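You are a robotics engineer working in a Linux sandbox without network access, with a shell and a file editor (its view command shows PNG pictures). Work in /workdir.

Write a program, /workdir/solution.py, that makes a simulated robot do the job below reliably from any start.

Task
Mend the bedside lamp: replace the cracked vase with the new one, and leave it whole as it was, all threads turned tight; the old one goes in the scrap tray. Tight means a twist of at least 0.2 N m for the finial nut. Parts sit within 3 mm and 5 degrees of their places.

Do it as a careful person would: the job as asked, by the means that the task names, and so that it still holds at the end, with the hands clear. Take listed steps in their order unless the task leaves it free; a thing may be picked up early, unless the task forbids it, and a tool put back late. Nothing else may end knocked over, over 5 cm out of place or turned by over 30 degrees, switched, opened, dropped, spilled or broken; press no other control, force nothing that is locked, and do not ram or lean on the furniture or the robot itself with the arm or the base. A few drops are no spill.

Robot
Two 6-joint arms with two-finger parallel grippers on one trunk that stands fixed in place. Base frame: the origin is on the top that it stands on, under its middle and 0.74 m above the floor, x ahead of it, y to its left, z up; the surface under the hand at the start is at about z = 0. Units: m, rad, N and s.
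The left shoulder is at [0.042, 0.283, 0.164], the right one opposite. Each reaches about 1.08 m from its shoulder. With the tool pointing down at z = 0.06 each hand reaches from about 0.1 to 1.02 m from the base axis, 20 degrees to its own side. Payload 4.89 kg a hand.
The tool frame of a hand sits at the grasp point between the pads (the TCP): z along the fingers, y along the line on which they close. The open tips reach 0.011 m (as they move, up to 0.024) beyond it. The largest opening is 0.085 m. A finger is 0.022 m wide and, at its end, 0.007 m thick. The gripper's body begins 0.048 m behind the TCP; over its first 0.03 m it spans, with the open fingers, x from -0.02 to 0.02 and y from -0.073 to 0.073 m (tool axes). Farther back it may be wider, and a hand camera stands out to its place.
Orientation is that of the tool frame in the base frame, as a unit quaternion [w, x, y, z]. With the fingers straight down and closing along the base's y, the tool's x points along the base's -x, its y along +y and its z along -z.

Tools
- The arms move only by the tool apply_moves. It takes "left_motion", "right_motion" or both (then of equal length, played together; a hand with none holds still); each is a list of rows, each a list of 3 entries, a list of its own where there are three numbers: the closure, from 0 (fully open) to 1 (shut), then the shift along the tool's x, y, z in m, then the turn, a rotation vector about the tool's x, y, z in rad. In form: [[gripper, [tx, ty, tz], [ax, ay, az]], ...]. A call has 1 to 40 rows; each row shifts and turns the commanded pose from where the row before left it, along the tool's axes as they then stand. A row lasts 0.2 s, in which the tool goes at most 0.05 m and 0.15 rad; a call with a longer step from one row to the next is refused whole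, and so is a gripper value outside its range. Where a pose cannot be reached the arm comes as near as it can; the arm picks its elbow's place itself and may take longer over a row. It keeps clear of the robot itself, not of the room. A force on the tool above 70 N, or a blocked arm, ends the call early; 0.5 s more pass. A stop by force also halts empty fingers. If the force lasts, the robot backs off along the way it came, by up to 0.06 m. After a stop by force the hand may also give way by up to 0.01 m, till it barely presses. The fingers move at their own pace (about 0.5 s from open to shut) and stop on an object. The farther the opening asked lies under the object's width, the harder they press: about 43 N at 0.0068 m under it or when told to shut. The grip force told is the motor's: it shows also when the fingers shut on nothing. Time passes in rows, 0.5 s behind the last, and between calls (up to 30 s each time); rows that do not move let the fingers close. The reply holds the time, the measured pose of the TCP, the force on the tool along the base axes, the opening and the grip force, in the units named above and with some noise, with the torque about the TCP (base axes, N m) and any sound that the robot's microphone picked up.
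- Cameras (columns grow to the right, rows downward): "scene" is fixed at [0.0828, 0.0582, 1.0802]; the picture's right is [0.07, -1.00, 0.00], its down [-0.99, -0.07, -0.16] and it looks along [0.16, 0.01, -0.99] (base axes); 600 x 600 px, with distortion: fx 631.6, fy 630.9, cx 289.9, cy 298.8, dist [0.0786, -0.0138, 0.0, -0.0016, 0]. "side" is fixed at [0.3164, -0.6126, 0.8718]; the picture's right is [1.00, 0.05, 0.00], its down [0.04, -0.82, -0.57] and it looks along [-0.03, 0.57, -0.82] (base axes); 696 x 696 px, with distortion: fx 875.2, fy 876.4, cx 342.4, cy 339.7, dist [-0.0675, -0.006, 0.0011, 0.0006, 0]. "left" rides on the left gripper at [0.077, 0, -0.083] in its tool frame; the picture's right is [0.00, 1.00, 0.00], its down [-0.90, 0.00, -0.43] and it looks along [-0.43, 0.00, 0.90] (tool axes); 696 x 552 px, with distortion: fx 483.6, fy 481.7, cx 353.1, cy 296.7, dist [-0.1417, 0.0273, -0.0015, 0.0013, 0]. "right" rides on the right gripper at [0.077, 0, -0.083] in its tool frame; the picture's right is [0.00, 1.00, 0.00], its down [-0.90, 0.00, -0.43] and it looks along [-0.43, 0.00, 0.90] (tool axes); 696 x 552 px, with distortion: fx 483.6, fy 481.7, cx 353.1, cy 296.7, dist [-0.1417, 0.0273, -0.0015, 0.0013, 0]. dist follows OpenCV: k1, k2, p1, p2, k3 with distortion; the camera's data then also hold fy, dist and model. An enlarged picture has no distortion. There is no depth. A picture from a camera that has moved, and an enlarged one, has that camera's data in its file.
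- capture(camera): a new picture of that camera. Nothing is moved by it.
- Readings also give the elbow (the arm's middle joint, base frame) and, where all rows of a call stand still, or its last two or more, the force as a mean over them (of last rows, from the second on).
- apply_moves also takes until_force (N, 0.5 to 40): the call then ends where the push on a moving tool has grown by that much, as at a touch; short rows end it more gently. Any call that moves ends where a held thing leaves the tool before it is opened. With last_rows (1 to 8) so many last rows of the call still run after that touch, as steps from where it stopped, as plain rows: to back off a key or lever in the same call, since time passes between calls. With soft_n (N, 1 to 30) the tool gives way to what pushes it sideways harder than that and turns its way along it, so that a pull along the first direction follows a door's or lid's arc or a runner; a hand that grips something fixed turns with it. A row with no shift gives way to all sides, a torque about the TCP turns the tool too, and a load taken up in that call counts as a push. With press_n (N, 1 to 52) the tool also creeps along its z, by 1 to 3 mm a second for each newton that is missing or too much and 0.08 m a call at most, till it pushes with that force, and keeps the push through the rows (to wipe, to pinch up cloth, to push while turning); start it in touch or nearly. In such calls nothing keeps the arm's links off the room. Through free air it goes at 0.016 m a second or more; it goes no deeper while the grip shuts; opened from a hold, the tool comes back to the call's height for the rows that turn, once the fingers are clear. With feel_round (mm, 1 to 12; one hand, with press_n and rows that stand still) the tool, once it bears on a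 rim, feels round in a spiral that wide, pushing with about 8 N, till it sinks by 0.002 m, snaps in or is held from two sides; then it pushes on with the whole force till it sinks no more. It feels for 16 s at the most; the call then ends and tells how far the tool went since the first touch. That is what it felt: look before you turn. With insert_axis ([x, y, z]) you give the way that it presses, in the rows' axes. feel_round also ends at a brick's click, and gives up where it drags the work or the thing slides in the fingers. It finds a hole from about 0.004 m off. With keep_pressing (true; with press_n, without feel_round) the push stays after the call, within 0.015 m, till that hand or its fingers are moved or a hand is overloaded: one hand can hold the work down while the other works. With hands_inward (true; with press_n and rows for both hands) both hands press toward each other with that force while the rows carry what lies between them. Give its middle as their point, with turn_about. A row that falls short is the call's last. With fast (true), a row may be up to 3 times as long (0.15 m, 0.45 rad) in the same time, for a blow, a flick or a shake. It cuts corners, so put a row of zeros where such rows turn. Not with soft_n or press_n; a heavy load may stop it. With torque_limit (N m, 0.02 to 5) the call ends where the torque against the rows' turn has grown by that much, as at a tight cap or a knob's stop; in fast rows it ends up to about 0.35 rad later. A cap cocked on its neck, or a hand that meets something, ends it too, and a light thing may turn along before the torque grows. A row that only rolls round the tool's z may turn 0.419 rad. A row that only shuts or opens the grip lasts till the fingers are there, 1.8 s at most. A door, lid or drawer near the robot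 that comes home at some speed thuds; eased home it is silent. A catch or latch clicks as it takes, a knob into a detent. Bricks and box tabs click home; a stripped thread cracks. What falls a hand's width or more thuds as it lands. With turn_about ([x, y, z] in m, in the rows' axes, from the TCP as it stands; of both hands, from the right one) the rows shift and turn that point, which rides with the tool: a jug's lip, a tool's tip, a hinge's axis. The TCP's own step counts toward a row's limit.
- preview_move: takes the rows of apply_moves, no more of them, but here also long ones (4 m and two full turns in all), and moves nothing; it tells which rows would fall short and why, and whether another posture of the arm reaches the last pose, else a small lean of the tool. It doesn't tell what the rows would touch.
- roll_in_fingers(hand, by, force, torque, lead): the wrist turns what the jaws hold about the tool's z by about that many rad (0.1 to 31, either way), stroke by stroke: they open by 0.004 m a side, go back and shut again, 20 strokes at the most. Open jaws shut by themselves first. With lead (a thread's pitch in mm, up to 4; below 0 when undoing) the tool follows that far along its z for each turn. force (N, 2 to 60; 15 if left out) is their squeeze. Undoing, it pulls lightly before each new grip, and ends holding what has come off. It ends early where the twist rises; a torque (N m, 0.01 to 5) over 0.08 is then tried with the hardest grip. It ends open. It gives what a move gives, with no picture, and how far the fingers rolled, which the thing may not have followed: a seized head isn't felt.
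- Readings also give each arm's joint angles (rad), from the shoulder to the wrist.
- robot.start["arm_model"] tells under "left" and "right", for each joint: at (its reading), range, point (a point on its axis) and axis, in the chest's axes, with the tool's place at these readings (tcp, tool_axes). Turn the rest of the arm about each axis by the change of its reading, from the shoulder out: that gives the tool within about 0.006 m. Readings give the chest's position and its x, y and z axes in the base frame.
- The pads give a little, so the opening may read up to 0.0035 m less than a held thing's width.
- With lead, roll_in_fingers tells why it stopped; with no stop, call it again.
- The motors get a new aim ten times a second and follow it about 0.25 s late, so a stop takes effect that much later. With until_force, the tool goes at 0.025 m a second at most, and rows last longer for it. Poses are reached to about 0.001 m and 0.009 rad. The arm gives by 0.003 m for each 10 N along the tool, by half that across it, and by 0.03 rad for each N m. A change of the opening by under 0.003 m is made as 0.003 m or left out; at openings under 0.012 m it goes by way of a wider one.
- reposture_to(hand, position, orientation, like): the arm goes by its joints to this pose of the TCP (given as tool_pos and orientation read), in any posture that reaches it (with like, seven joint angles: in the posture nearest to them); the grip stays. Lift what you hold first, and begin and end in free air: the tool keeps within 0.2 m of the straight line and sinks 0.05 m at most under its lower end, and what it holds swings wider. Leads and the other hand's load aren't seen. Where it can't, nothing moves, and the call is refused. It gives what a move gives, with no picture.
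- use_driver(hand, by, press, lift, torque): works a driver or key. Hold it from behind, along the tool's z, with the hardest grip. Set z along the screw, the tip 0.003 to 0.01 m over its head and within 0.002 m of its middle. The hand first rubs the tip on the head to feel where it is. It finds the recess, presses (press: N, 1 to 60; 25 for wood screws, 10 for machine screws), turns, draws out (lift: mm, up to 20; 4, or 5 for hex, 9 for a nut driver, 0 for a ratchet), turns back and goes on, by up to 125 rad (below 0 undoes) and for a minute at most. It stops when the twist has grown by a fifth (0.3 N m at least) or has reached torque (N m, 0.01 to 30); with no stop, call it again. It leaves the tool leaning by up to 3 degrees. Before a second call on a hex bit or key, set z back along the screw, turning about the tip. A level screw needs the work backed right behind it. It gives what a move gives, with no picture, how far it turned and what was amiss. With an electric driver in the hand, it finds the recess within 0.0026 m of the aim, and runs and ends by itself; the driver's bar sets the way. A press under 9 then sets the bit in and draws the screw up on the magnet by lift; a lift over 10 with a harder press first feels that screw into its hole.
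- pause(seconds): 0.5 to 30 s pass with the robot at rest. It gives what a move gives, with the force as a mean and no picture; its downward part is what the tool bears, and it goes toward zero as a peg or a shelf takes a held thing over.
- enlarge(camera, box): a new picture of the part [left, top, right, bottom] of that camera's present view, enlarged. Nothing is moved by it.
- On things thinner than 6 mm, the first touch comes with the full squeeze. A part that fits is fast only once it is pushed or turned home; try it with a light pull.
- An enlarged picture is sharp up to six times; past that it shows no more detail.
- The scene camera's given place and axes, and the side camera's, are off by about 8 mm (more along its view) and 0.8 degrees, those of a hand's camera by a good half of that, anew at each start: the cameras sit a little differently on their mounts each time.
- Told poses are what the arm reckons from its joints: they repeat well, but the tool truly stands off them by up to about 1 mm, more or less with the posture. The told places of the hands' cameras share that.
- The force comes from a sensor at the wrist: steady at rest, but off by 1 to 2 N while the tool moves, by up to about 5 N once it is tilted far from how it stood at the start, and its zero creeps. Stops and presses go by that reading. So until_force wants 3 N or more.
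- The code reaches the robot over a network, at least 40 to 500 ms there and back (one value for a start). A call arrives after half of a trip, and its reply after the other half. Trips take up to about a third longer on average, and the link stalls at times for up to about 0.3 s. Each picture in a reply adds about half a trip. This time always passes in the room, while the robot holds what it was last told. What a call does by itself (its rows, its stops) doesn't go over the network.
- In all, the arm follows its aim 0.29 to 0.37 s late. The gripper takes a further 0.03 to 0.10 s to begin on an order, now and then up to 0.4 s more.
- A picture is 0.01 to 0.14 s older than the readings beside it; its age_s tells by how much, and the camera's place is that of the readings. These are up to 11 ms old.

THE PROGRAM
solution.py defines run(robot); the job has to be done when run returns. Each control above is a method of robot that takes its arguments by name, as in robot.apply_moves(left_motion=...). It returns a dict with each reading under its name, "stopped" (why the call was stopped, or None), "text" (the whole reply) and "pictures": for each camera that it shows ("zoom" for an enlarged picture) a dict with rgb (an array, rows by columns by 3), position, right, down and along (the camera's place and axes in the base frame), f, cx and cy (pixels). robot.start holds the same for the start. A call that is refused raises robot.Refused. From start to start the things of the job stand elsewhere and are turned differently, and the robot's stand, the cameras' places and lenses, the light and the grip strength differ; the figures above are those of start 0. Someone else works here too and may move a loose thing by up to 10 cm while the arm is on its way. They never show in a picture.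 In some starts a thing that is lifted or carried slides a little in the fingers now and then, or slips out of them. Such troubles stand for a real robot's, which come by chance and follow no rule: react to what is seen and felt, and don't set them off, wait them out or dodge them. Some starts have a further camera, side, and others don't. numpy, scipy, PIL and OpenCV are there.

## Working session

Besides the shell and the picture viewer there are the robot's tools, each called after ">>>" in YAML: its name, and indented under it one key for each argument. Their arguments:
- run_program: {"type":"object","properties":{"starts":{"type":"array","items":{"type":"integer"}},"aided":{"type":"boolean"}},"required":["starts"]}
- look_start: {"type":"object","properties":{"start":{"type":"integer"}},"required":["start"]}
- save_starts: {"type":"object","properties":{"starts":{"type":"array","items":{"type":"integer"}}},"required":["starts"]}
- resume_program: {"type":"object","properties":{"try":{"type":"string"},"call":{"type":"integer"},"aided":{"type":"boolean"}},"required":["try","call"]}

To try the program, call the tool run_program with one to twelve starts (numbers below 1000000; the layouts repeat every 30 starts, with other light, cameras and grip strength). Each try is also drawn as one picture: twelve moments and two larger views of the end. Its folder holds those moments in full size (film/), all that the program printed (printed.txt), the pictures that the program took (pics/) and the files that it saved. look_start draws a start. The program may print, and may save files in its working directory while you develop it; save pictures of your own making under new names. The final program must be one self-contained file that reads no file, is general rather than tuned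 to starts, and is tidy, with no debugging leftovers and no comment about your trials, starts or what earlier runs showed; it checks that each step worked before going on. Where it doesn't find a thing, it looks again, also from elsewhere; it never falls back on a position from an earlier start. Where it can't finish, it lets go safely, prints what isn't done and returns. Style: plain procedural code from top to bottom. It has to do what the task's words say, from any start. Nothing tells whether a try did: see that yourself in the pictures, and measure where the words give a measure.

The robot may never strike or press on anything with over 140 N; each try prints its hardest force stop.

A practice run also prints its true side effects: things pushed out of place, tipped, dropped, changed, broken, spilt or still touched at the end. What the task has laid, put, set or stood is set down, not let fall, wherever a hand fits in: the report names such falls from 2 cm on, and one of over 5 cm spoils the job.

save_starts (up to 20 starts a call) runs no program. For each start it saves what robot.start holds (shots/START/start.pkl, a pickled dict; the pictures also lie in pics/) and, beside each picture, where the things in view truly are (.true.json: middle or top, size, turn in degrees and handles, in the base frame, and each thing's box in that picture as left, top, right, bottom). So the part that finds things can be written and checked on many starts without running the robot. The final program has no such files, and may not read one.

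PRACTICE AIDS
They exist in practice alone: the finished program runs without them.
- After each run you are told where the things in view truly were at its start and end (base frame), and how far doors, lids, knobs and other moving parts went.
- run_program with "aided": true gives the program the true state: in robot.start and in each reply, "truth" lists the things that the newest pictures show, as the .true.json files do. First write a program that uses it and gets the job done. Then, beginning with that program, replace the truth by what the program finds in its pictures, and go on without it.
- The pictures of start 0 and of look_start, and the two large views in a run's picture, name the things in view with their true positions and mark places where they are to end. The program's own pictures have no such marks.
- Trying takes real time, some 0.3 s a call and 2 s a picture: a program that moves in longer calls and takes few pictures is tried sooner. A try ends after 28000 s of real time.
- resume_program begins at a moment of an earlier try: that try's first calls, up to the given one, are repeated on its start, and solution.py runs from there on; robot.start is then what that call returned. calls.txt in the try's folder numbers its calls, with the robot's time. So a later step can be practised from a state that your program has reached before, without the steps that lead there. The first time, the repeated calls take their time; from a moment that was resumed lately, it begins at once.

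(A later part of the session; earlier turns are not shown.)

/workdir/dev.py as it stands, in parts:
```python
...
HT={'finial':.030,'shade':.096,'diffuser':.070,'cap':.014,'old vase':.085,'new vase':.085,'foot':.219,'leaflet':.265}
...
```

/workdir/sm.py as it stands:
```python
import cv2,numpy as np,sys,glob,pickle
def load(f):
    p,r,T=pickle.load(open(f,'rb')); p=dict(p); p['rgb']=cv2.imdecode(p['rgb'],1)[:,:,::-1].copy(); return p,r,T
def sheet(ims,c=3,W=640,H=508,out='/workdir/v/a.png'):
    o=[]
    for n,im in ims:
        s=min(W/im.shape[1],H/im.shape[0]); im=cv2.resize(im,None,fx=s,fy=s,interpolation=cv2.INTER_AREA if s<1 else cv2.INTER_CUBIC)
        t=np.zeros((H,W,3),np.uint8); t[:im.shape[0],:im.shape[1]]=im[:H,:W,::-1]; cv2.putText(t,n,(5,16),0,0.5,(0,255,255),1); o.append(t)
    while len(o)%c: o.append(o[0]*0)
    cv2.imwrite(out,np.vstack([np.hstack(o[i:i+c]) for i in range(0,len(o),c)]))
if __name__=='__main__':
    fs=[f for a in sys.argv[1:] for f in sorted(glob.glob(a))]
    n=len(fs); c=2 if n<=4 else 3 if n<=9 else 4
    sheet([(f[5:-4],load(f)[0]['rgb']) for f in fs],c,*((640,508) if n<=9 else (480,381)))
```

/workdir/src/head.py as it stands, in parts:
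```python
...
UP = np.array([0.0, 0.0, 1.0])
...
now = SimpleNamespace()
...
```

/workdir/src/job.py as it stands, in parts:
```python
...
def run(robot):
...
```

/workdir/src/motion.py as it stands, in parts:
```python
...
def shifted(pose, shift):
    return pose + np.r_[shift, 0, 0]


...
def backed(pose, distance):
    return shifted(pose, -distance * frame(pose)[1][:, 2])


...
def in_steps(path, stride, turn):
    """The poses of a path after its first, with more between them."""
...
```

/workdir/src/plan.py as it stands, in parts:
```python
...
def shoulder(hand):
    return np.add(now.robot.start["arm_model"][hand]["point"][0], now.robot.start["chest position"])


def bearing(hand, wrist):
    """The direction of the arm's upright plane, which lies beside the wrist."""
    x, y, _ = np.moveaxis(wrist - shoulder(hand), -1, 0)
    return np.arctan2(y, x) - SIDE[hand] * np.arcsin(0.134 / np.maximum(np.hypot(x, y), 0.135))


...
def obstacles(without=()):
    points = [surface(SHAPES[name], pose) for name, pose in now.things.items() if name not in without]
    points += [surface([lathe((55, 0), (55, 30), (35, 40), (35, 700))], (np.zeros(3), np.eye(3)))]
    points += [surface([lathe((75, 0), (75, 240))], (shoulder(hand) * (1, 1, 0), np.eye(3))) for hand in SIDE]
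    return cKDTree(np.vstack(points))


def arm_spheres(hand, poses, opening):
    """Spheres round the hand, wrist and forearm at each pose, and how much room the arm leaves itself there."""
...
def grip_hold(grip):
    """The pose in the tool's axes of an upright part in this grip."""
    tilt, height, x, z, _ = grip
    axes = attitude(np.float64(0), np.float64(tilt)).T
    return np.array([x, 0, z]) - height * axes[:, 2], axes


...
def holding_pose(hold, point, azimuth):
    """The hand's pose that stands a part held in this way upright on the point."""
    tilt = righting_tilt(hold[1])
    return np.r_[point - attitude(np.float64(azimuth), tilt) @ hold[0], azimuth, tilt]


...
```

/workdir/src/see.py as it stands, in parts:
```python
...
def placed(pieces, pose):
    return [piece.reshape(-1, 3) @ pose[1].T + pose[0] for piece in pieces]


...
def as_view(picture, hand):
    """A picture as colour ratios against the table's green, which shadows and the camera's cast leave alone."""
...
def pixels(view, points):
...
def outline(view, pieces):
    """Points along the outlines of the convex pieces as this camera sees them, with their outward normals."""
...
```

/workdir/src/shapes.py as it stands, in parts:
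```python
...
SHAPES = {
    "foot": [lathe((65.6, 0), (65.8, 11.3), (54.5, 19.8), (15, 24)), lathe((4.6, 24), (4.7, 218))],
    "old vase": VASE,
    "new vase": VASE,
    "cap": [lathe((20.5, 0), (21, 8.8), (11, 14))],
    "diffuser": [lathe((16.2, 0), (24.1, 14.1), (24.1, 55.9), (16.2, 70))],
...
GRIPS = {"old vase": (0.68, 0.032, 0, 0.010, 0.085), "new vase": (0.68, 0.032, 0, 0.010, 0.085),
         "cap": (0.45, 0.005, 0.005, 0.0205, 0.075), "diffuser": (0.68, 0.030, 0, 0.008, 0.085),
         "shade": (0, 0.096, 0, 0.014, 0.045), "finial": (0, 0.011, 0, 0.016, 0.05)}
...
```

```bash
cd /workdir; L(){ cut -c1-${3:-170} runs/016_start$1/log.txt | sed -n "$2"; }; echo S0; grep -n "set_aside shade" runs/016_start0/log.txt; grep -A14 "set_aside shade" runs/016_start0/log.txt | cut -c1-150; grep -c UNREACH runs/016_start0/log.txt; echo S5;  grep -A8 "set_aside shade" runs/016_start5/log.txt | cut -c1-150; echo S6; grep -v '#' runs/016_start6/log.txt | tail -42 | cut -c1-150; echo S7; tail -32 runs/016_start7/log.txt | cut -c1-260
```

```text
S0
112: 156.8  > set_aside shade
 156.8  > set_aside shade
 156.8   route [0.36, 0.2806, 0.1479, 1.5736, -0.0028] -> None
 156.8   route [0.3605, 0.2803, 0.1479, 0.5264, -0.0028] -> None
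 156.8   route [0.34, 0.2806, 0.1479, 1.5736, -0.0028] -> None
 156.8   route [0.3405, 0.2803, 0.1479, 0.5264, -0.0028] -> None
 156.8   route [0.32, 0.2806, 0.1479, 1.5736, -0.0028] -> None
 156.8   route [0.3205, 0.2803, 0.1479, 0.5264, -0.0028] -> None
 156.8   route [0.32, 0.3006, 0.1479, 1.5736, -0.0028] -> None
 156.8   route [0.3205, 0.3003, 0.1479, 0.5264, -0.0028] -> None
 156.8   route [0.34, 0.3006, 0.1479, 1.5736, -0.0028] -> None
 156.8   route [0.3405, 0.3003, 0.1479, 0.5264, -0.0028] -> None
 156.8   route [0.3, 0.3006, 0.1479, 1.5736, -0.0028] -> None
 156.8   route [0.3005, 0.3003, 0.1479, 0.5264, -0.0028] -> None
 156.8   route [0.36, 0.3006, 0.1479, 1.5736, -0.0028] -> None
 156.8   route [0.3605, 0.3003, 0.1479, 0.5264, -0.0028] -> None
0
S5
 160.3  > set_aside shade
 160.3   route [0.3, 0.3404, 0.1475, 1.5595, -0.0028] -> None
 160.3   route [0.3004, 0.3402, 0.1475, 0.5123, -0.0028] -> None
 160.3   route [0.32, 0.3404, 0.1475, 1.5595, -0.0028] -> None
 160.3   route [0.3204, 0.3402, 0.1475, 0.5123, -0.0028] -> None
 160.3   route [0.32, 0.3204, 0.1475, 1.5595, -0.0028] -> None
 160.3   route [0.3204, 0.3202, 0.1475, 0.5123, -0.0028] -> None
 160.3   route [0.3, 0.3204, 0.1475, 1.5595, -0.0028] -> None
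 160.3   route [0.3004, 0.3202, 0.1475, 0.5123, -0.0028] -> None
S6
 439.2   lower right 0.094 -> True
 442.4     rod diffuser ev 0.69 match 0.74 dz 0.0
 442.4   on_rod diffuser view51 -> True
 442.4 > bring shade thread
 442.4  > take_from_table shade
 442.4   > locate right shade
 442.4    route [0.259, 0.327, 0.1989, 1.4412, 0.0] -> [0.28, 0.28, 0.2]
 446.4    recognise shade (view52) -> ([0.2604, 0.3398, 0.0],ax[0.0, 0.0, 1.0])
 446.4      refit shade score 0.94 moved 0.1
 446.4    inspect right shade -> view52 err [-0.6, -0.3, 0.0] tilt 0
 446.4   locate  -> view52 err [-0.6, -0.3, 0.0] tilt 0
 446.4   > restage right shade view52
 446.4    route [0.2604, 0.3397, 0.19, 1.571, 0.0] -> [0.2, 0.19, 0.19]
 449.0      refit shade score 0.93 moved 0.1
 449.0    seen_in_place shade (view52,view53) -> True err [-0.6, -0.3, 0.0] tilt 0
 453.8      refit shade score 0.95 moved 0.3
 453.8    seen_in_place shade (view52,view53,view54) -> True err [-0.5, -0.2, 0.0] tilt 0
 461.7    still_held right -> True err [0.0, -0.4, -0.8] tilt 0
 461.7    > set_aside shade right
 461.7     route [0.24, 0.3004, 0.1479, 1.5722, 0.0028] -> [0.15, 0.15, 0.15]
 464.4     still_held right -> True err [0.1, 0.2, -0.4] tilt 0
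 469.7     lower right 0.030 -> True
 473.1       refit shade score 0.94 moved 0.7
 473.1     seen_in_place shade (view57) -> True err [-0.8, -0.7, 0.0] tilt 0
 473.1   > locate right shade
 473.1    route [0.2442, 0.3318, 0.196, 1.4442, -0.3] -> [0.19, 0.2, 0.2]
 475.8    recognise shade (view58) -> ([0.2404, 0.3008, 0.0],ax[0.0, 0.0, 1.0])
 475.8      refit shade score 0.93 moved 0.0
 475.8    inspect right shade -> view58 err [-0.6, -0.2, 0.0] tilt 0
 475.8   locate  -> view58 err [-0.6, -0.2, 0.0] tilt 0
 475.8   route [0.2404, 0.3008, 0.19, 1.5651, 0.0] -> [0.2, 0.19, 0.19]
 478.9     refit shade score 0.94 moved 0.3
 478.9   seen_in_place shade (view58,view59) -> True err [-0.7, -0.3, 0.0] tilt 0
 483.7     refit shade score 0.93 moved 0.4
 483.7   seen_in_place shade (view58,view59,view60) -> True err [-0.6, -0.4, 0.0] tilt 0
 491.8  still_held right -> True err [-0.6, -0.4, 0.7] tilt 0
 491.8  > thread shade
 491.8   route [0.3247, 0.1, 0.3596, 1.568, -0.0071] -> None
 491.8   route [0.3247, 0.1, 0.3596, -0.5264, -0.0071] -> None
 491.8   route [0.3247, 0.1, 0.3596, 3.6624, -0.0071] -> None
 491.8 > give_up_hold right
 496.2  lower right 0.060 -> True
S7
 443.5    #289 r [0.2793, 0.2784, 0.0678, 0.8826, -0.0018] F[0.0, -0.1, -1.3] T-0.03 w0.0269 
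 443.5    view67 #290
 443.5  still_held right -> True err [-0.3, -0.3, 0.1] tilt 0
 443.5  > screw_on finial
 443.5   route [0.275, 0.1006, 0.2767, 3.7395, 0.0037] -> [0.28, 0.28, 0.28]
 451.0     #292 r [0.2747, 0.101, 0.2762, 3.7364, 0.0004] F[-0.5, -0.1, -1.2] T0.01 w0.0269 
 451.0     view68 #293
 451.0   still_held right -> True err [0.3, 0.7, -0.5] tilt 1
 452.1     #294 r [0.2749, 0.1011, 0.2768, 3.7364, 0.0046] F[0.1, -0.3, -1.0] T0.0 w0.0269 
 453.7     #295 r [0.2747, 0.101, 0.252, 3.7446, -0.0025] F[0.3, -1.3, -0.8] T0.0 w0.0269 
 454.7     #296 r [0.2751, 0.0999, 0.2527, 3.7364, 0.0094] F[-0.3, -0.8, -0.9] T0.01 w0.0269 
 455.6     #297 r [0.2747, 0.1007, 0.2529, 3.7446, 0.007] F[0.3, -1.0, -0.5] T-0.02 w0.0269 
 457.7     #298 r [0.2753, 0.1007, 0.2453, 3.7446, 0.007] F[0.4, -0.9, 0.3] T-0.01 w0.0269 STOP[stopped in row 7 (right hand): the force on the tool changed by as muc] 
 457.7   lower right 0.020 -> True
 462.2     #299 r [0.275, 0.1007, 0.244, -1.8718, 0.0] F[1.1, -1.5, 4.6] T0.03 w0.0269 
 463.1     #300 r [0.275, 0.1007, 0.244, -1.8746, 0.0] F[0.9, -0.9, 0.2] T-0.02 w0.0269 
 463.9     #301 r [0.275, 0.1007, 0.244, -1.8746, 0.0] F[1.0, -0.2, -5.6] T-0.03 w0.0269 
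 464.8     #302 r [0.275, 0.1007, 0.244, -1.8718, 0.0] F[0.6, -1.2, -3.3] T-0.03 w0.0269 
 464.8   on_thread  -> True
 469.9     #303 r [0.2752, 0.1006, 0.2441, 3.7446, 0.0018] F[1.2, -2.0, 0.6] T0.02 w0.0260 
 477.2     #304 r [0.2749, 0.1009, 0.2429, -1.8574, 0.0032] F[0.9, 0.4, -2.7] T-0.03 w0.0260 
 482.1     #305 r [0.2751, 0.1005, 0.2454, 3.7408, -0.0007] F[1.0, -2.1, 0.1] T-0.01 w0.0269 
 488.3     #306 r [0.2749, 0.1008, 0.2441, -1.8646, 0.0028] F[0.4, -0.5, -0.5] T0.04 w0.0269 
 493.8     #307 r [0.2751, 0.1005, 0.2458, 3.7446, 0.0006] F[0.9, -2.3, 0.1] T-0.01 w0.0269 
 500.3     #308 r [0.2748, 0.1006, 0.2445, -1.8646, 0.0004] F[0.2, -0.8, -0.1] T0.0 w0.0269 
 505.4     #309 r [0.275, 0.1006, 0.2455, 3.7427, 0.0018] F[0.4, -0.8, 0.3] T-0.03 w0.0265 
 511.8     #310 r [0.2749, 0.1006, 0.2441, -1.8618, 0.0032] F[0.0, -0.7, 0.2] T-0.01 w0.0260 
 516.9     #311 r [0.275, 0.1002, 0.245, 3.7427, 0.0019] F[0.3, -1.6, 0.4] T0.01 w0.0269 
 524.2     #312 r [0.2747, 0.1005, 0.2435, -1.8618, 0.0] F[0.4, 0.0, -2.9] T-0.03 w0.0269 
 529.2     #313 r [0.2749, 0.1004, 0.246, 3.7339, 0.0012] F[0.2, -1.4, 0.1] T0.02 w0.0269 
 533.2     #314 r [0.2748, 0.1001, 0.2456, 0.6707, -0.0057] F[-0.7, -0.7, -0.7] T-0.18 w0.0265 STOP[stopped in row 17 (right hand): the torque grew by the amount asked; t] 
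 533.2   > tighten 
```

```bash
cd /workdir && grep -h "SLID" runs/016_start*/log.txt | cut -c1-120; echo; grep -B4 -A5 "give_up_hold" runs/016_start2/log.txt | cut -c1-190| head -14; echo; grep -B5 "give_up_hold" runs/016_start3/log.txt | cut -c1-190; echo; grep -A36 "> thread diffuser" runs/016_start1/log.txt | grep "lower\|STOP\|still" | cut -c1-130;  grep -B3 "seen_in_place diffuser.*False" runs/016_start8/log.txt | head -4 | cut -c1-140; grep -A14 "MOVED finial" runs/016_start2/log.txt | grep -v '#' | cut -c1-150
```

```text
 129.3   still_held right -> True err [0.3, 1.9, -2.4] tilt 0 SLID [-1.   0.   4.9]
 424.6   still_held right -> True err [0.4, 1.1, -0.6] tilt 5 SLID [14.9  0.6 16. ]
 140.0   still_held right -> True err [0.1, 1.2, -2.2] tilt 0 SLID [-1.2 -0.1  4.2]
 129.6  still_held right -> True err [0.2, -0.1, -2.4] tilt 0 SLID [-0.3 -0.1  4.9]
 142.4   still_held right -> True err [-0.7, 0.8, -1.6] tilt 0 SLID [-0.4 -0.1  4.6]
 135.9  still_held right -> True err [-0.3, -0.2, -1.0] tilt 0 SLID [-0.5  0.3  4. ]

 221.9     #116 r [0.2235, 0.0462, 0.136, 1.1634, 0.4484] F[-0.6, -0.5, 0.7] T-0.04 w0.0416 
 223.2    #117 r [0.2234, 0.046, 0.1557, 1.1634, 0.4484] F[-1.1, -0.5, 0.5] T-0.07 w0.0416 
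 225.3    #118 r [0.2231, 0.0455, 0.2759, 1.1634, 0.4484] F[-0.9, -0.3, 0.5] T-0.06 w0.0092 STOP[stopped in row 5 (right hand): the held thing left the tool; the comma] 
 225.3  still_held right -> False err [-0.1, -0.3, 139.9] tilt 0
 225.3  > give_up_hold right
 227.2     #119 r [0.2231, 0.0454, 0.2757, 1.1634, 0.4484] F[-0.8, -0.3, 0.4] T-0.06 w0.0852 
 228.8     #121 r [0.2091, 0.0138, 0.3476, 1.1642, 0.4504] F[-1.0, -0.7, 0.5] T-0.06 w0.0852 
 228.8   route [0.2304, -0.0059, 0.268, 1.6611, 0.3] -> [0.35, 0.27, 0.27]
 231.1     #123 r [0.2302, -0.0059, 0.2684, 1.6645, 0.2972] F[-0.6, 0.1, 1.4] T-0.01 w0.0852 
 231.1     view22 #124

 131.1  still_held right -> True err [-0.5, 0.2, 0.5] tilt 0
 131.1  > set_aside finial
 131.1   route [0.2001, -0.0599, 0.0675, 1.0458, 0.0024] -> [0.28, 0.28, 0.07]
 133.6     #64 r [0.2636, 0.0782, 0.2807, 3.364, -0.0024] F[0.3, 0.1, 0.0] T0.01 w0.0000 STOP[stopped in row 5 (right hand): the held thing left the tool; the comma] 
 133.6  set_aside  -> False
 133.6  > give_up_hold right

 394.4   still_held right -> True err [2.3, 3.2, 22.9] tilt 13
 397.0     #263 r [0.322, -0.0029, 0.2797, 0.9361, 0.6715] F[0.2, 0.6, 2.2] T-0.01 w0.0456 STOP[stopped in row 4 (right hand): the
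 400.9     #267 r [0.3225, -0.0031, 0.2556, 0.9363, 0.6755] F[3.8, 3.8, 2.1] T0.05 w0.0456 STOP[stopped in row 3 (right hand): the
 400.9   lower right 0.014 -> True
 408.7     #274 r [0.3211, -0.0041, 0.2509, 0.9327, 0.6707] F[4.7, 4.6, -0.1] T-0.02 w0.0456 STOP[stopped in row 9 (right hand): t
 408.7   lower right 0.014 -> True
 416.2     #281 r [0.3232, -0.0021, 0.2551, 0.9418, 0.6715] F[3.8, 3.4, -0.5] T-0.02 w0.0456 STOP[stopped in row 7 (right hand): t
 416.2   lower right 0.014 -> True
 423.6     #288 r [0.3225, -0.0043, 0.2545, 0.9373, 0.6775] F[3.4, 5.8, 1.0] T0.03 w0.0456 STOP[stopped in row 7 (right hand): the
 423.6   lower right 0.014 -> True
 391.7     #228 r [0.1015, 0.1158, 0.0364, 2.0527, 0.6811] F[2.7, -0.9, 1.0] T0.17 w0.0848 
 391.7     view51 #229
 391.7     refit diffuser score 0.22 moved 0.9
 391.7   seen_in_place diffuser (view49,view50,view51) -> False err [-0.4, 0.2, 0.0] tilt 0
 507.7   !! MOVED finial [0.16, 0.219, 0.015] -> [0.123, 0.181, 0.015] tilt 0
 507.7     refit finial score 0.00 moved 0.0
 507.7   seen_in_place finial (view62,view63,view64) -> False err [37.2, 38.7, 0.0] tilt 0
 509.4   > locate right finial
 509.4    route [0.1622, 0.2514, 0.1617, 1.5071, -0.3] -> [0.11, 0.16, 0.16]
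 511.7    recognise finial (view65) -> ([0.1235, 0.182, 0.0],ax[0.0, 0.0, 1.0])
 511.7    route [0.1244, 0.2137, 0.1617, 1.5426, -0.3] -> [0.16, 0.16, 0.16]
 514.5    recognise finial (view66) -> ([0.1239, 0.1819, 0.0],ax[0.0, 0.0, 1.0])
 514.5      refit finial score 0.99 moved 0.0
```

```bash
cd /workdir && grep -B14 -A1 "err \[2.3, 3.2, 22.9\]" runs/016_start1/log.txt | cut -c1-150; grep -A22 "424.6" runs/016_start1/log.txt | grep "lower\|STOP\|still\|on_rod" | cut -c1-130; n=$(grep -B1 "err \[2.3, 3.2, 22.9\]" runs/016_start1/log.txt | head -1 | sed 's/.*view\([0-9]*\).*/\1/'); python3 sm.py runs/016_start1/s0$((n-1))* runs/016_start1/s0$n* runs/016_start8/s051* runs/016_start3/s01[2-9]* | head -3; ls runs/016_start3/*.pkl | wc -l
```

```text
 382.4     refit diffuser score 0.28 moved 0.4
 382.4   seen_in_place diffuser (view54,view55,view56) -> True err [0.0, -0.1, 0.0] tilt 0
 383.5     #251 r [0.164, -0.0424, 0.036, 2.5683, 0.6754] F[0.0, 0.9, -0.2] T0.07 w0.0852 
 384.4     #252 r [0.1629, -0.0433, 0.0357, 2.5691, 0.6845] F[0.0, 1.0, -0.2] T0.08 w0.0852 
 385.3     #253 r [0.1634, -0.042, 0.0368, 2.5691, 0.6845] F[0.2, 0.9, -0.5] T0.08 w0.0852 
 386.8     #254 r [0.1635, -0.0421, 0.037, 2.5685, 0.6772] F[-0.2, 1.2, -0.2] T0.05 w0.0456 
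 387.9    #255 r [0.1628, -0.0426, 0.0566, 2.5671, 0.6825] F[-0.1, 0.9, -0.9] T0.05 w0.0456 
 388.8    #256 r [0.1631, -0.0426, 0.0772, 2.5683, 0.6832] F[0.1, 0.9, -0.9] T0.05 w0.0456 
 388.8    view57 #257
 388.8  still_held right -> True err [-0.0, -0.0, -0.8] tilt 1
 388.8  > thread diffuser
 388.8   route [0.3218, -0.0033, 0.286, 0.936, 0.6772] -> [0.28, 0.29, 0.29]
 394.4     #259 r [0.3215, -0.0037, 0.2869, 0.9352, 0.6823] F[0.4, 0.9, 0.4] T-0.04 w0.0456 
 394.4     view58 #260
 394.4   still_held right -> True err [2.3, 3.2, 22.9] tilt 13
 394.4     view59 #261
 424.6   still_held right -> True err [0.4, 1.1, -0.6] tilt 5 SLID [14.9  0.6 16. ]
 429.3   lower right 0.014 -> False
 430.6     #294 r [0.3241, -0.001, 0.2637, 0.9369, 0.6424] F[0.6, 0.4, 0.4] T-0.01 w0.0456 STOP[stopped in row 4 (right hand): the
 430.6   lower right 0.095 -> True
 430.6   still_held right -> True err [0.4, 1.3, -0.2] tilt 3
 433.5     #296 r [0.3248, -0.0008, 0.2278, 0.9363, 0.6359] F[1.2, 1.5, -0.1] T0.0 w0.0456 STOP[stopped in row 11 (right hand): th
 433.5   lower right 0.088 -> True
 433.5   still_held right -> True err [0.0, 1.4, -0.1] tilt 2
 435.5     #298 r [0.325, -0.0003, 0.2091, 0.9375, 0.6305] F[0.8, 1.0, 0.3] T0.0 w0.0456 STOP[stopped in row 7 (right hand): the f
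 435.5   lower right 0.052 -> True
 435.5   still_held right -> True err [0.2, 1.7, -0.8] tilt 1
 438.1     #300 r [0.3251, -0.0002, 0.1813, 0.9375, 0.6305] F[0.9, 0.8, 1.1] T0.03 w0.0456 STOP[stopped in row 9 (right hand): the
 438.1   lower right 0.033 -> True
24
```

View /workdir/v/a.png

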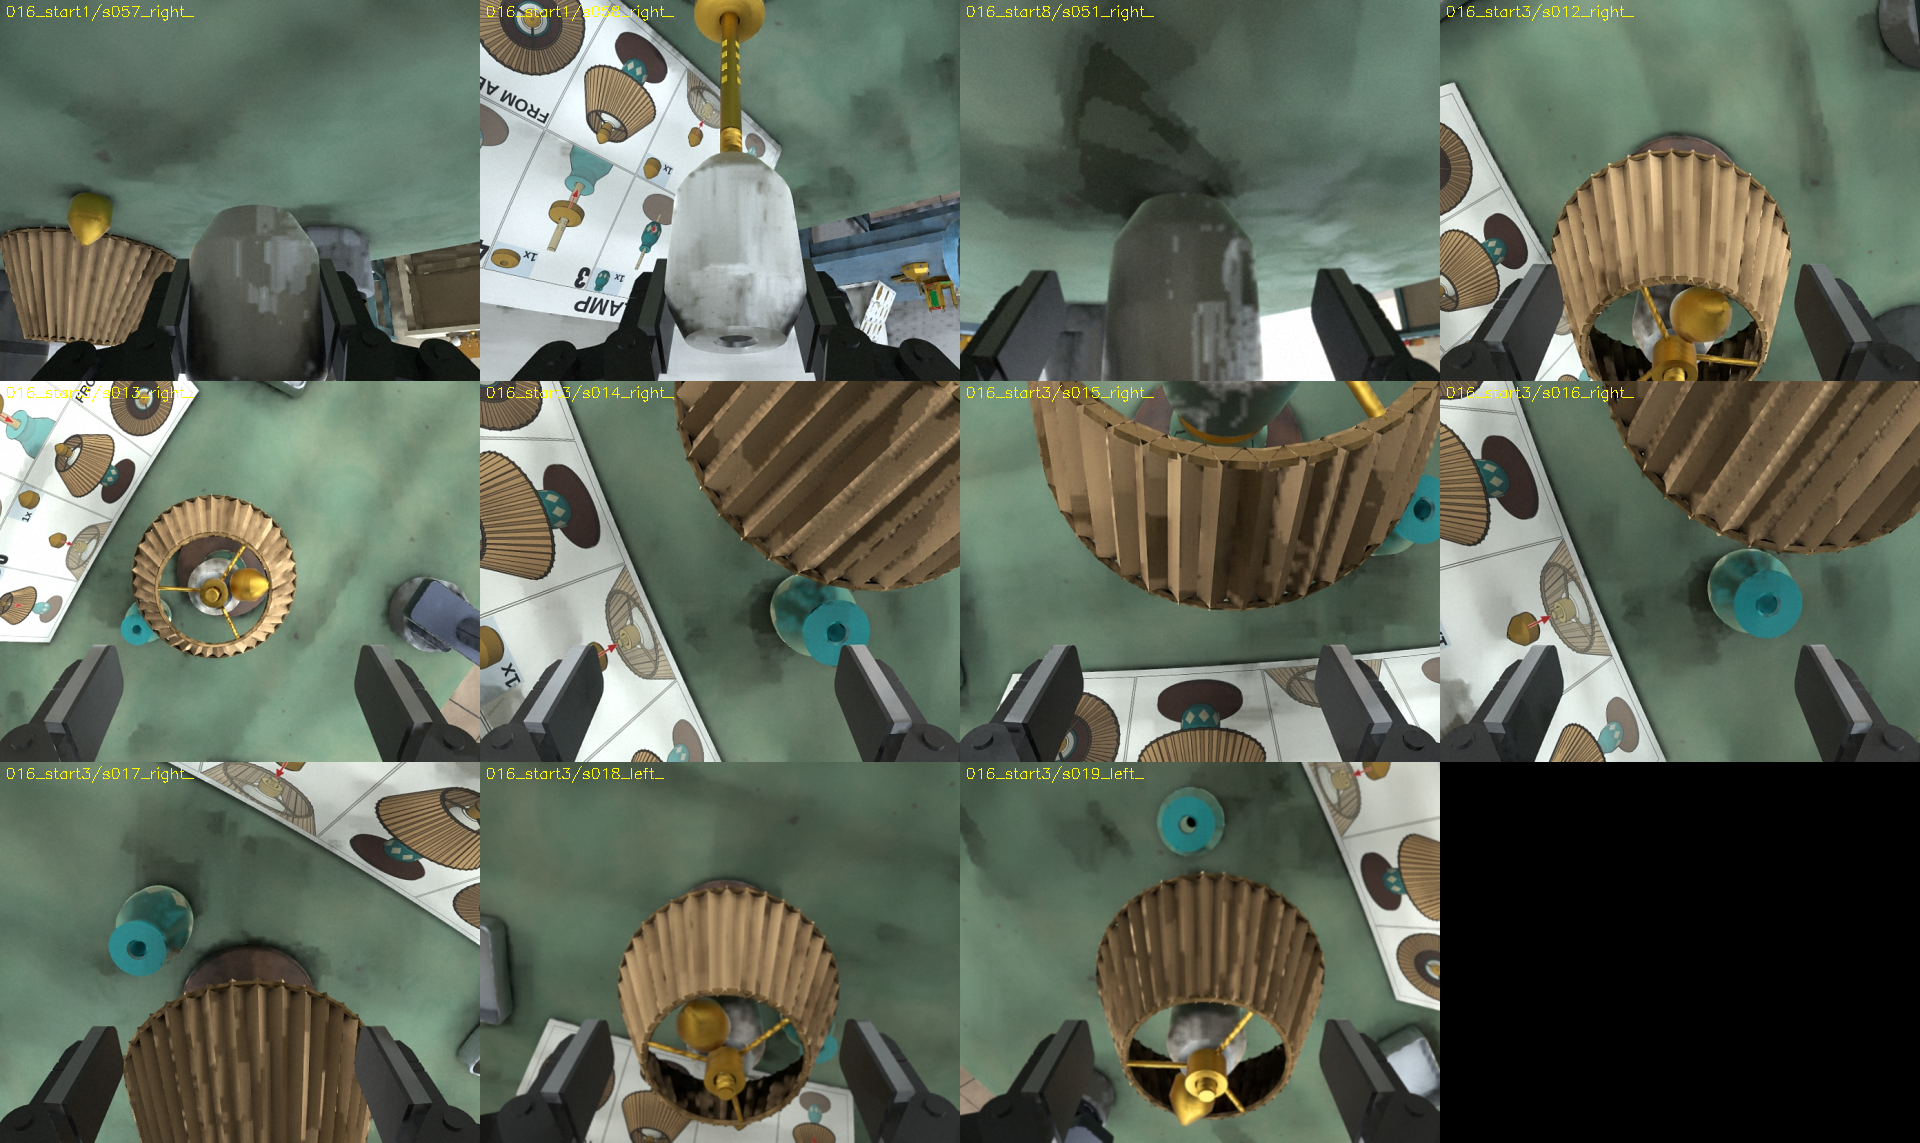

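```bash
cd /workdir && cat > off.py <<'E'
import pickle,glob,sys,cv2,numpy as np,time
from sm import load,sheet
from dev import draw as _d, HT, tbase
exec(''.join(open('src/%s.py'%n).read() for n in('head','shapes','motion','see','plan','job')))
def reachable(hand,path): return True
I=np.eye(3); np.set_printoptions(precision=3,suppress=True,linewidth=160)
def at(run,k):
    f=glob.glob('runs/%s/s%03d_*.pkl'%(run,k))[0]; p,r,T=load(f); vars(now).update(r['state']); now.reading=r
    now.robot=SimpleNamespace(start=pickle.load(open('shots/%d/start.pkl'%(int(run.split('start')[1])%30),'rb')))
    try: now.bare,now.table=pickle.load(open('runs/%s/table.pkl'%run,'rb'))
    except Exception: pass
    v=as_view(p,'left' if '_left_' in f else 'right'); v.rgb=p['rgb']; v.T=T; return v
def draw(v,items,z=1,crop=0):
    im=cv2.resize(v.rgb,None,fx=z,fy=z,interpolation=cv2.INTER_CUBIC)
    for n,pose in items:
        P,N=outline(v,placed(SHAPES[n],pose))
        for a,b in zip(*pixels(v,P)): cv2.circle(im,(int(((a+.5)*z-.5)*16),int(((b+.5)*z-.5)*16)),20,(255,0,0),-1,cv2.LINE_AA,4)
    if crop:
        u,w=pixels(v,P); x0,x1,y0,y1=[int(max(0,a*z)) for a in (u.min()-crop,u.max()+crop,w.min()-crop,w.max()+crop)]; im=im[y0:y1,x0:x1]
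    return im
E
grep -A40 "MOVED finial" runs/016_start2/log.txt | grep -v '#' | tail -n +11 | cut -c1-120 | head -14; python3 - <<'E'
from off import *
v=at('016_start2',66); now.things['finial']=(np.array([.1235,.182,0]),I); g=GRIPS['finial']; cloud=obstacles(['finial'])
print(shoulder('right'))
for az in bearing('right',now.things['finial'][0])+np.arange(-2.6,2.7,.65):
    pose=holding_pose(grip_hold(g),now.things['finial'][0],az); path=in_steps([backed(pose,.1),pose,shifted(pose,.06*UP)],.02,1)
    c,r,fold=arm_spheres('right',path,g[4]); d=cloud.query(c)[0]-r; i,j=np.unravel_index(d.argmin(),d.shape)
    print(round(az,2),'fold %.3f'%fold.min(),'d %.3f'%d.min(),'ball',j,'of',len(r),c[i,j],cloud.data[cloud.query(c[i,j])[1]])
E
```

```text
 514.5   locate  -> view66 err [0.9, 0.9, 0.0] tilt 0
 514.5   > restage right finial view66
 514.5   restage  -> False
 514.5   > call_in_left 
 514.5    route [0.5697, -0.3167, 0.4642, 0.45, 0.0] -> [0.2, 0.46, 0.46]
 528.5    route [0.1729, 0.0459, 0.2518, 0.087, 0.0] -> [0.46, 0.25, 0.25]
 533.6    route [0.2608, 0.0893, 0.2518, -2.313, 0.0] -> [0.25, 0.25, 0.25]
 539.3   > locate left finial
 539.3    route [0.1401, 0.1546, 0.1617, -1.0343, -0.3] -> [0.28, 0.28, 0.16]
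 544.0    recognise finial (view69) -> ([0.1268, 0.1824, 0.0],ax[0.0, 0.0, 1.0])
 544.0      refit finial score 0.99 moved 0.1
 544.0    inspect left finial -> view69 err [3.8, 1.5, 0.0] tilt 0
 544.0   locate  -> view69 err [3.8, 1.5, 0.0] tilt 0
 544.0   > restage left finial view69
[ 0.06  -0.42   0.164]
-1.36 fold 0.243 d -0.010 ball 28 of 32 [0.233 0.039 0.269] [0.228 0.047 0.218]
-0.71 fold 0.243 d -0.010 ball 28 of 32 [0.233 0.039 0.269] [0.228 0.047 0.218]
-0.06 fold 0.243 d -0.010 ball 28 of 32 [0.233 0.039 0.269] [0.228 0.047 0.218]
0.59 fold 0.243 d -0.010 ball 28 of 32 [0.233 0.039 0.269] [0.228 0.047 0.218]
1.24 fold 0.243 d -0.010 ball 28 of 32 [0.233 0.039 0.269] [0.228 0.047 0.218]
1.89 fold 0.243 d -0.018 ball 20 of 32 [0.15  0.101 0.124] [0.154 0.092 0.124]
2.54 fold 0.243 d -0.021 ball 20 of 32 [0.194 0.134 0.124] [0.194 0.127 0.124]
3.19 fold 0.243 d -0.010 ball 28 of 32 [0.233 0.039 0.269] [0.228 0.047 0.218]
3.84 fold 0.243 d -0.010 ball 28 of 32 [0.233 0.039 0.269] [0.228 0.047 0.218]
```

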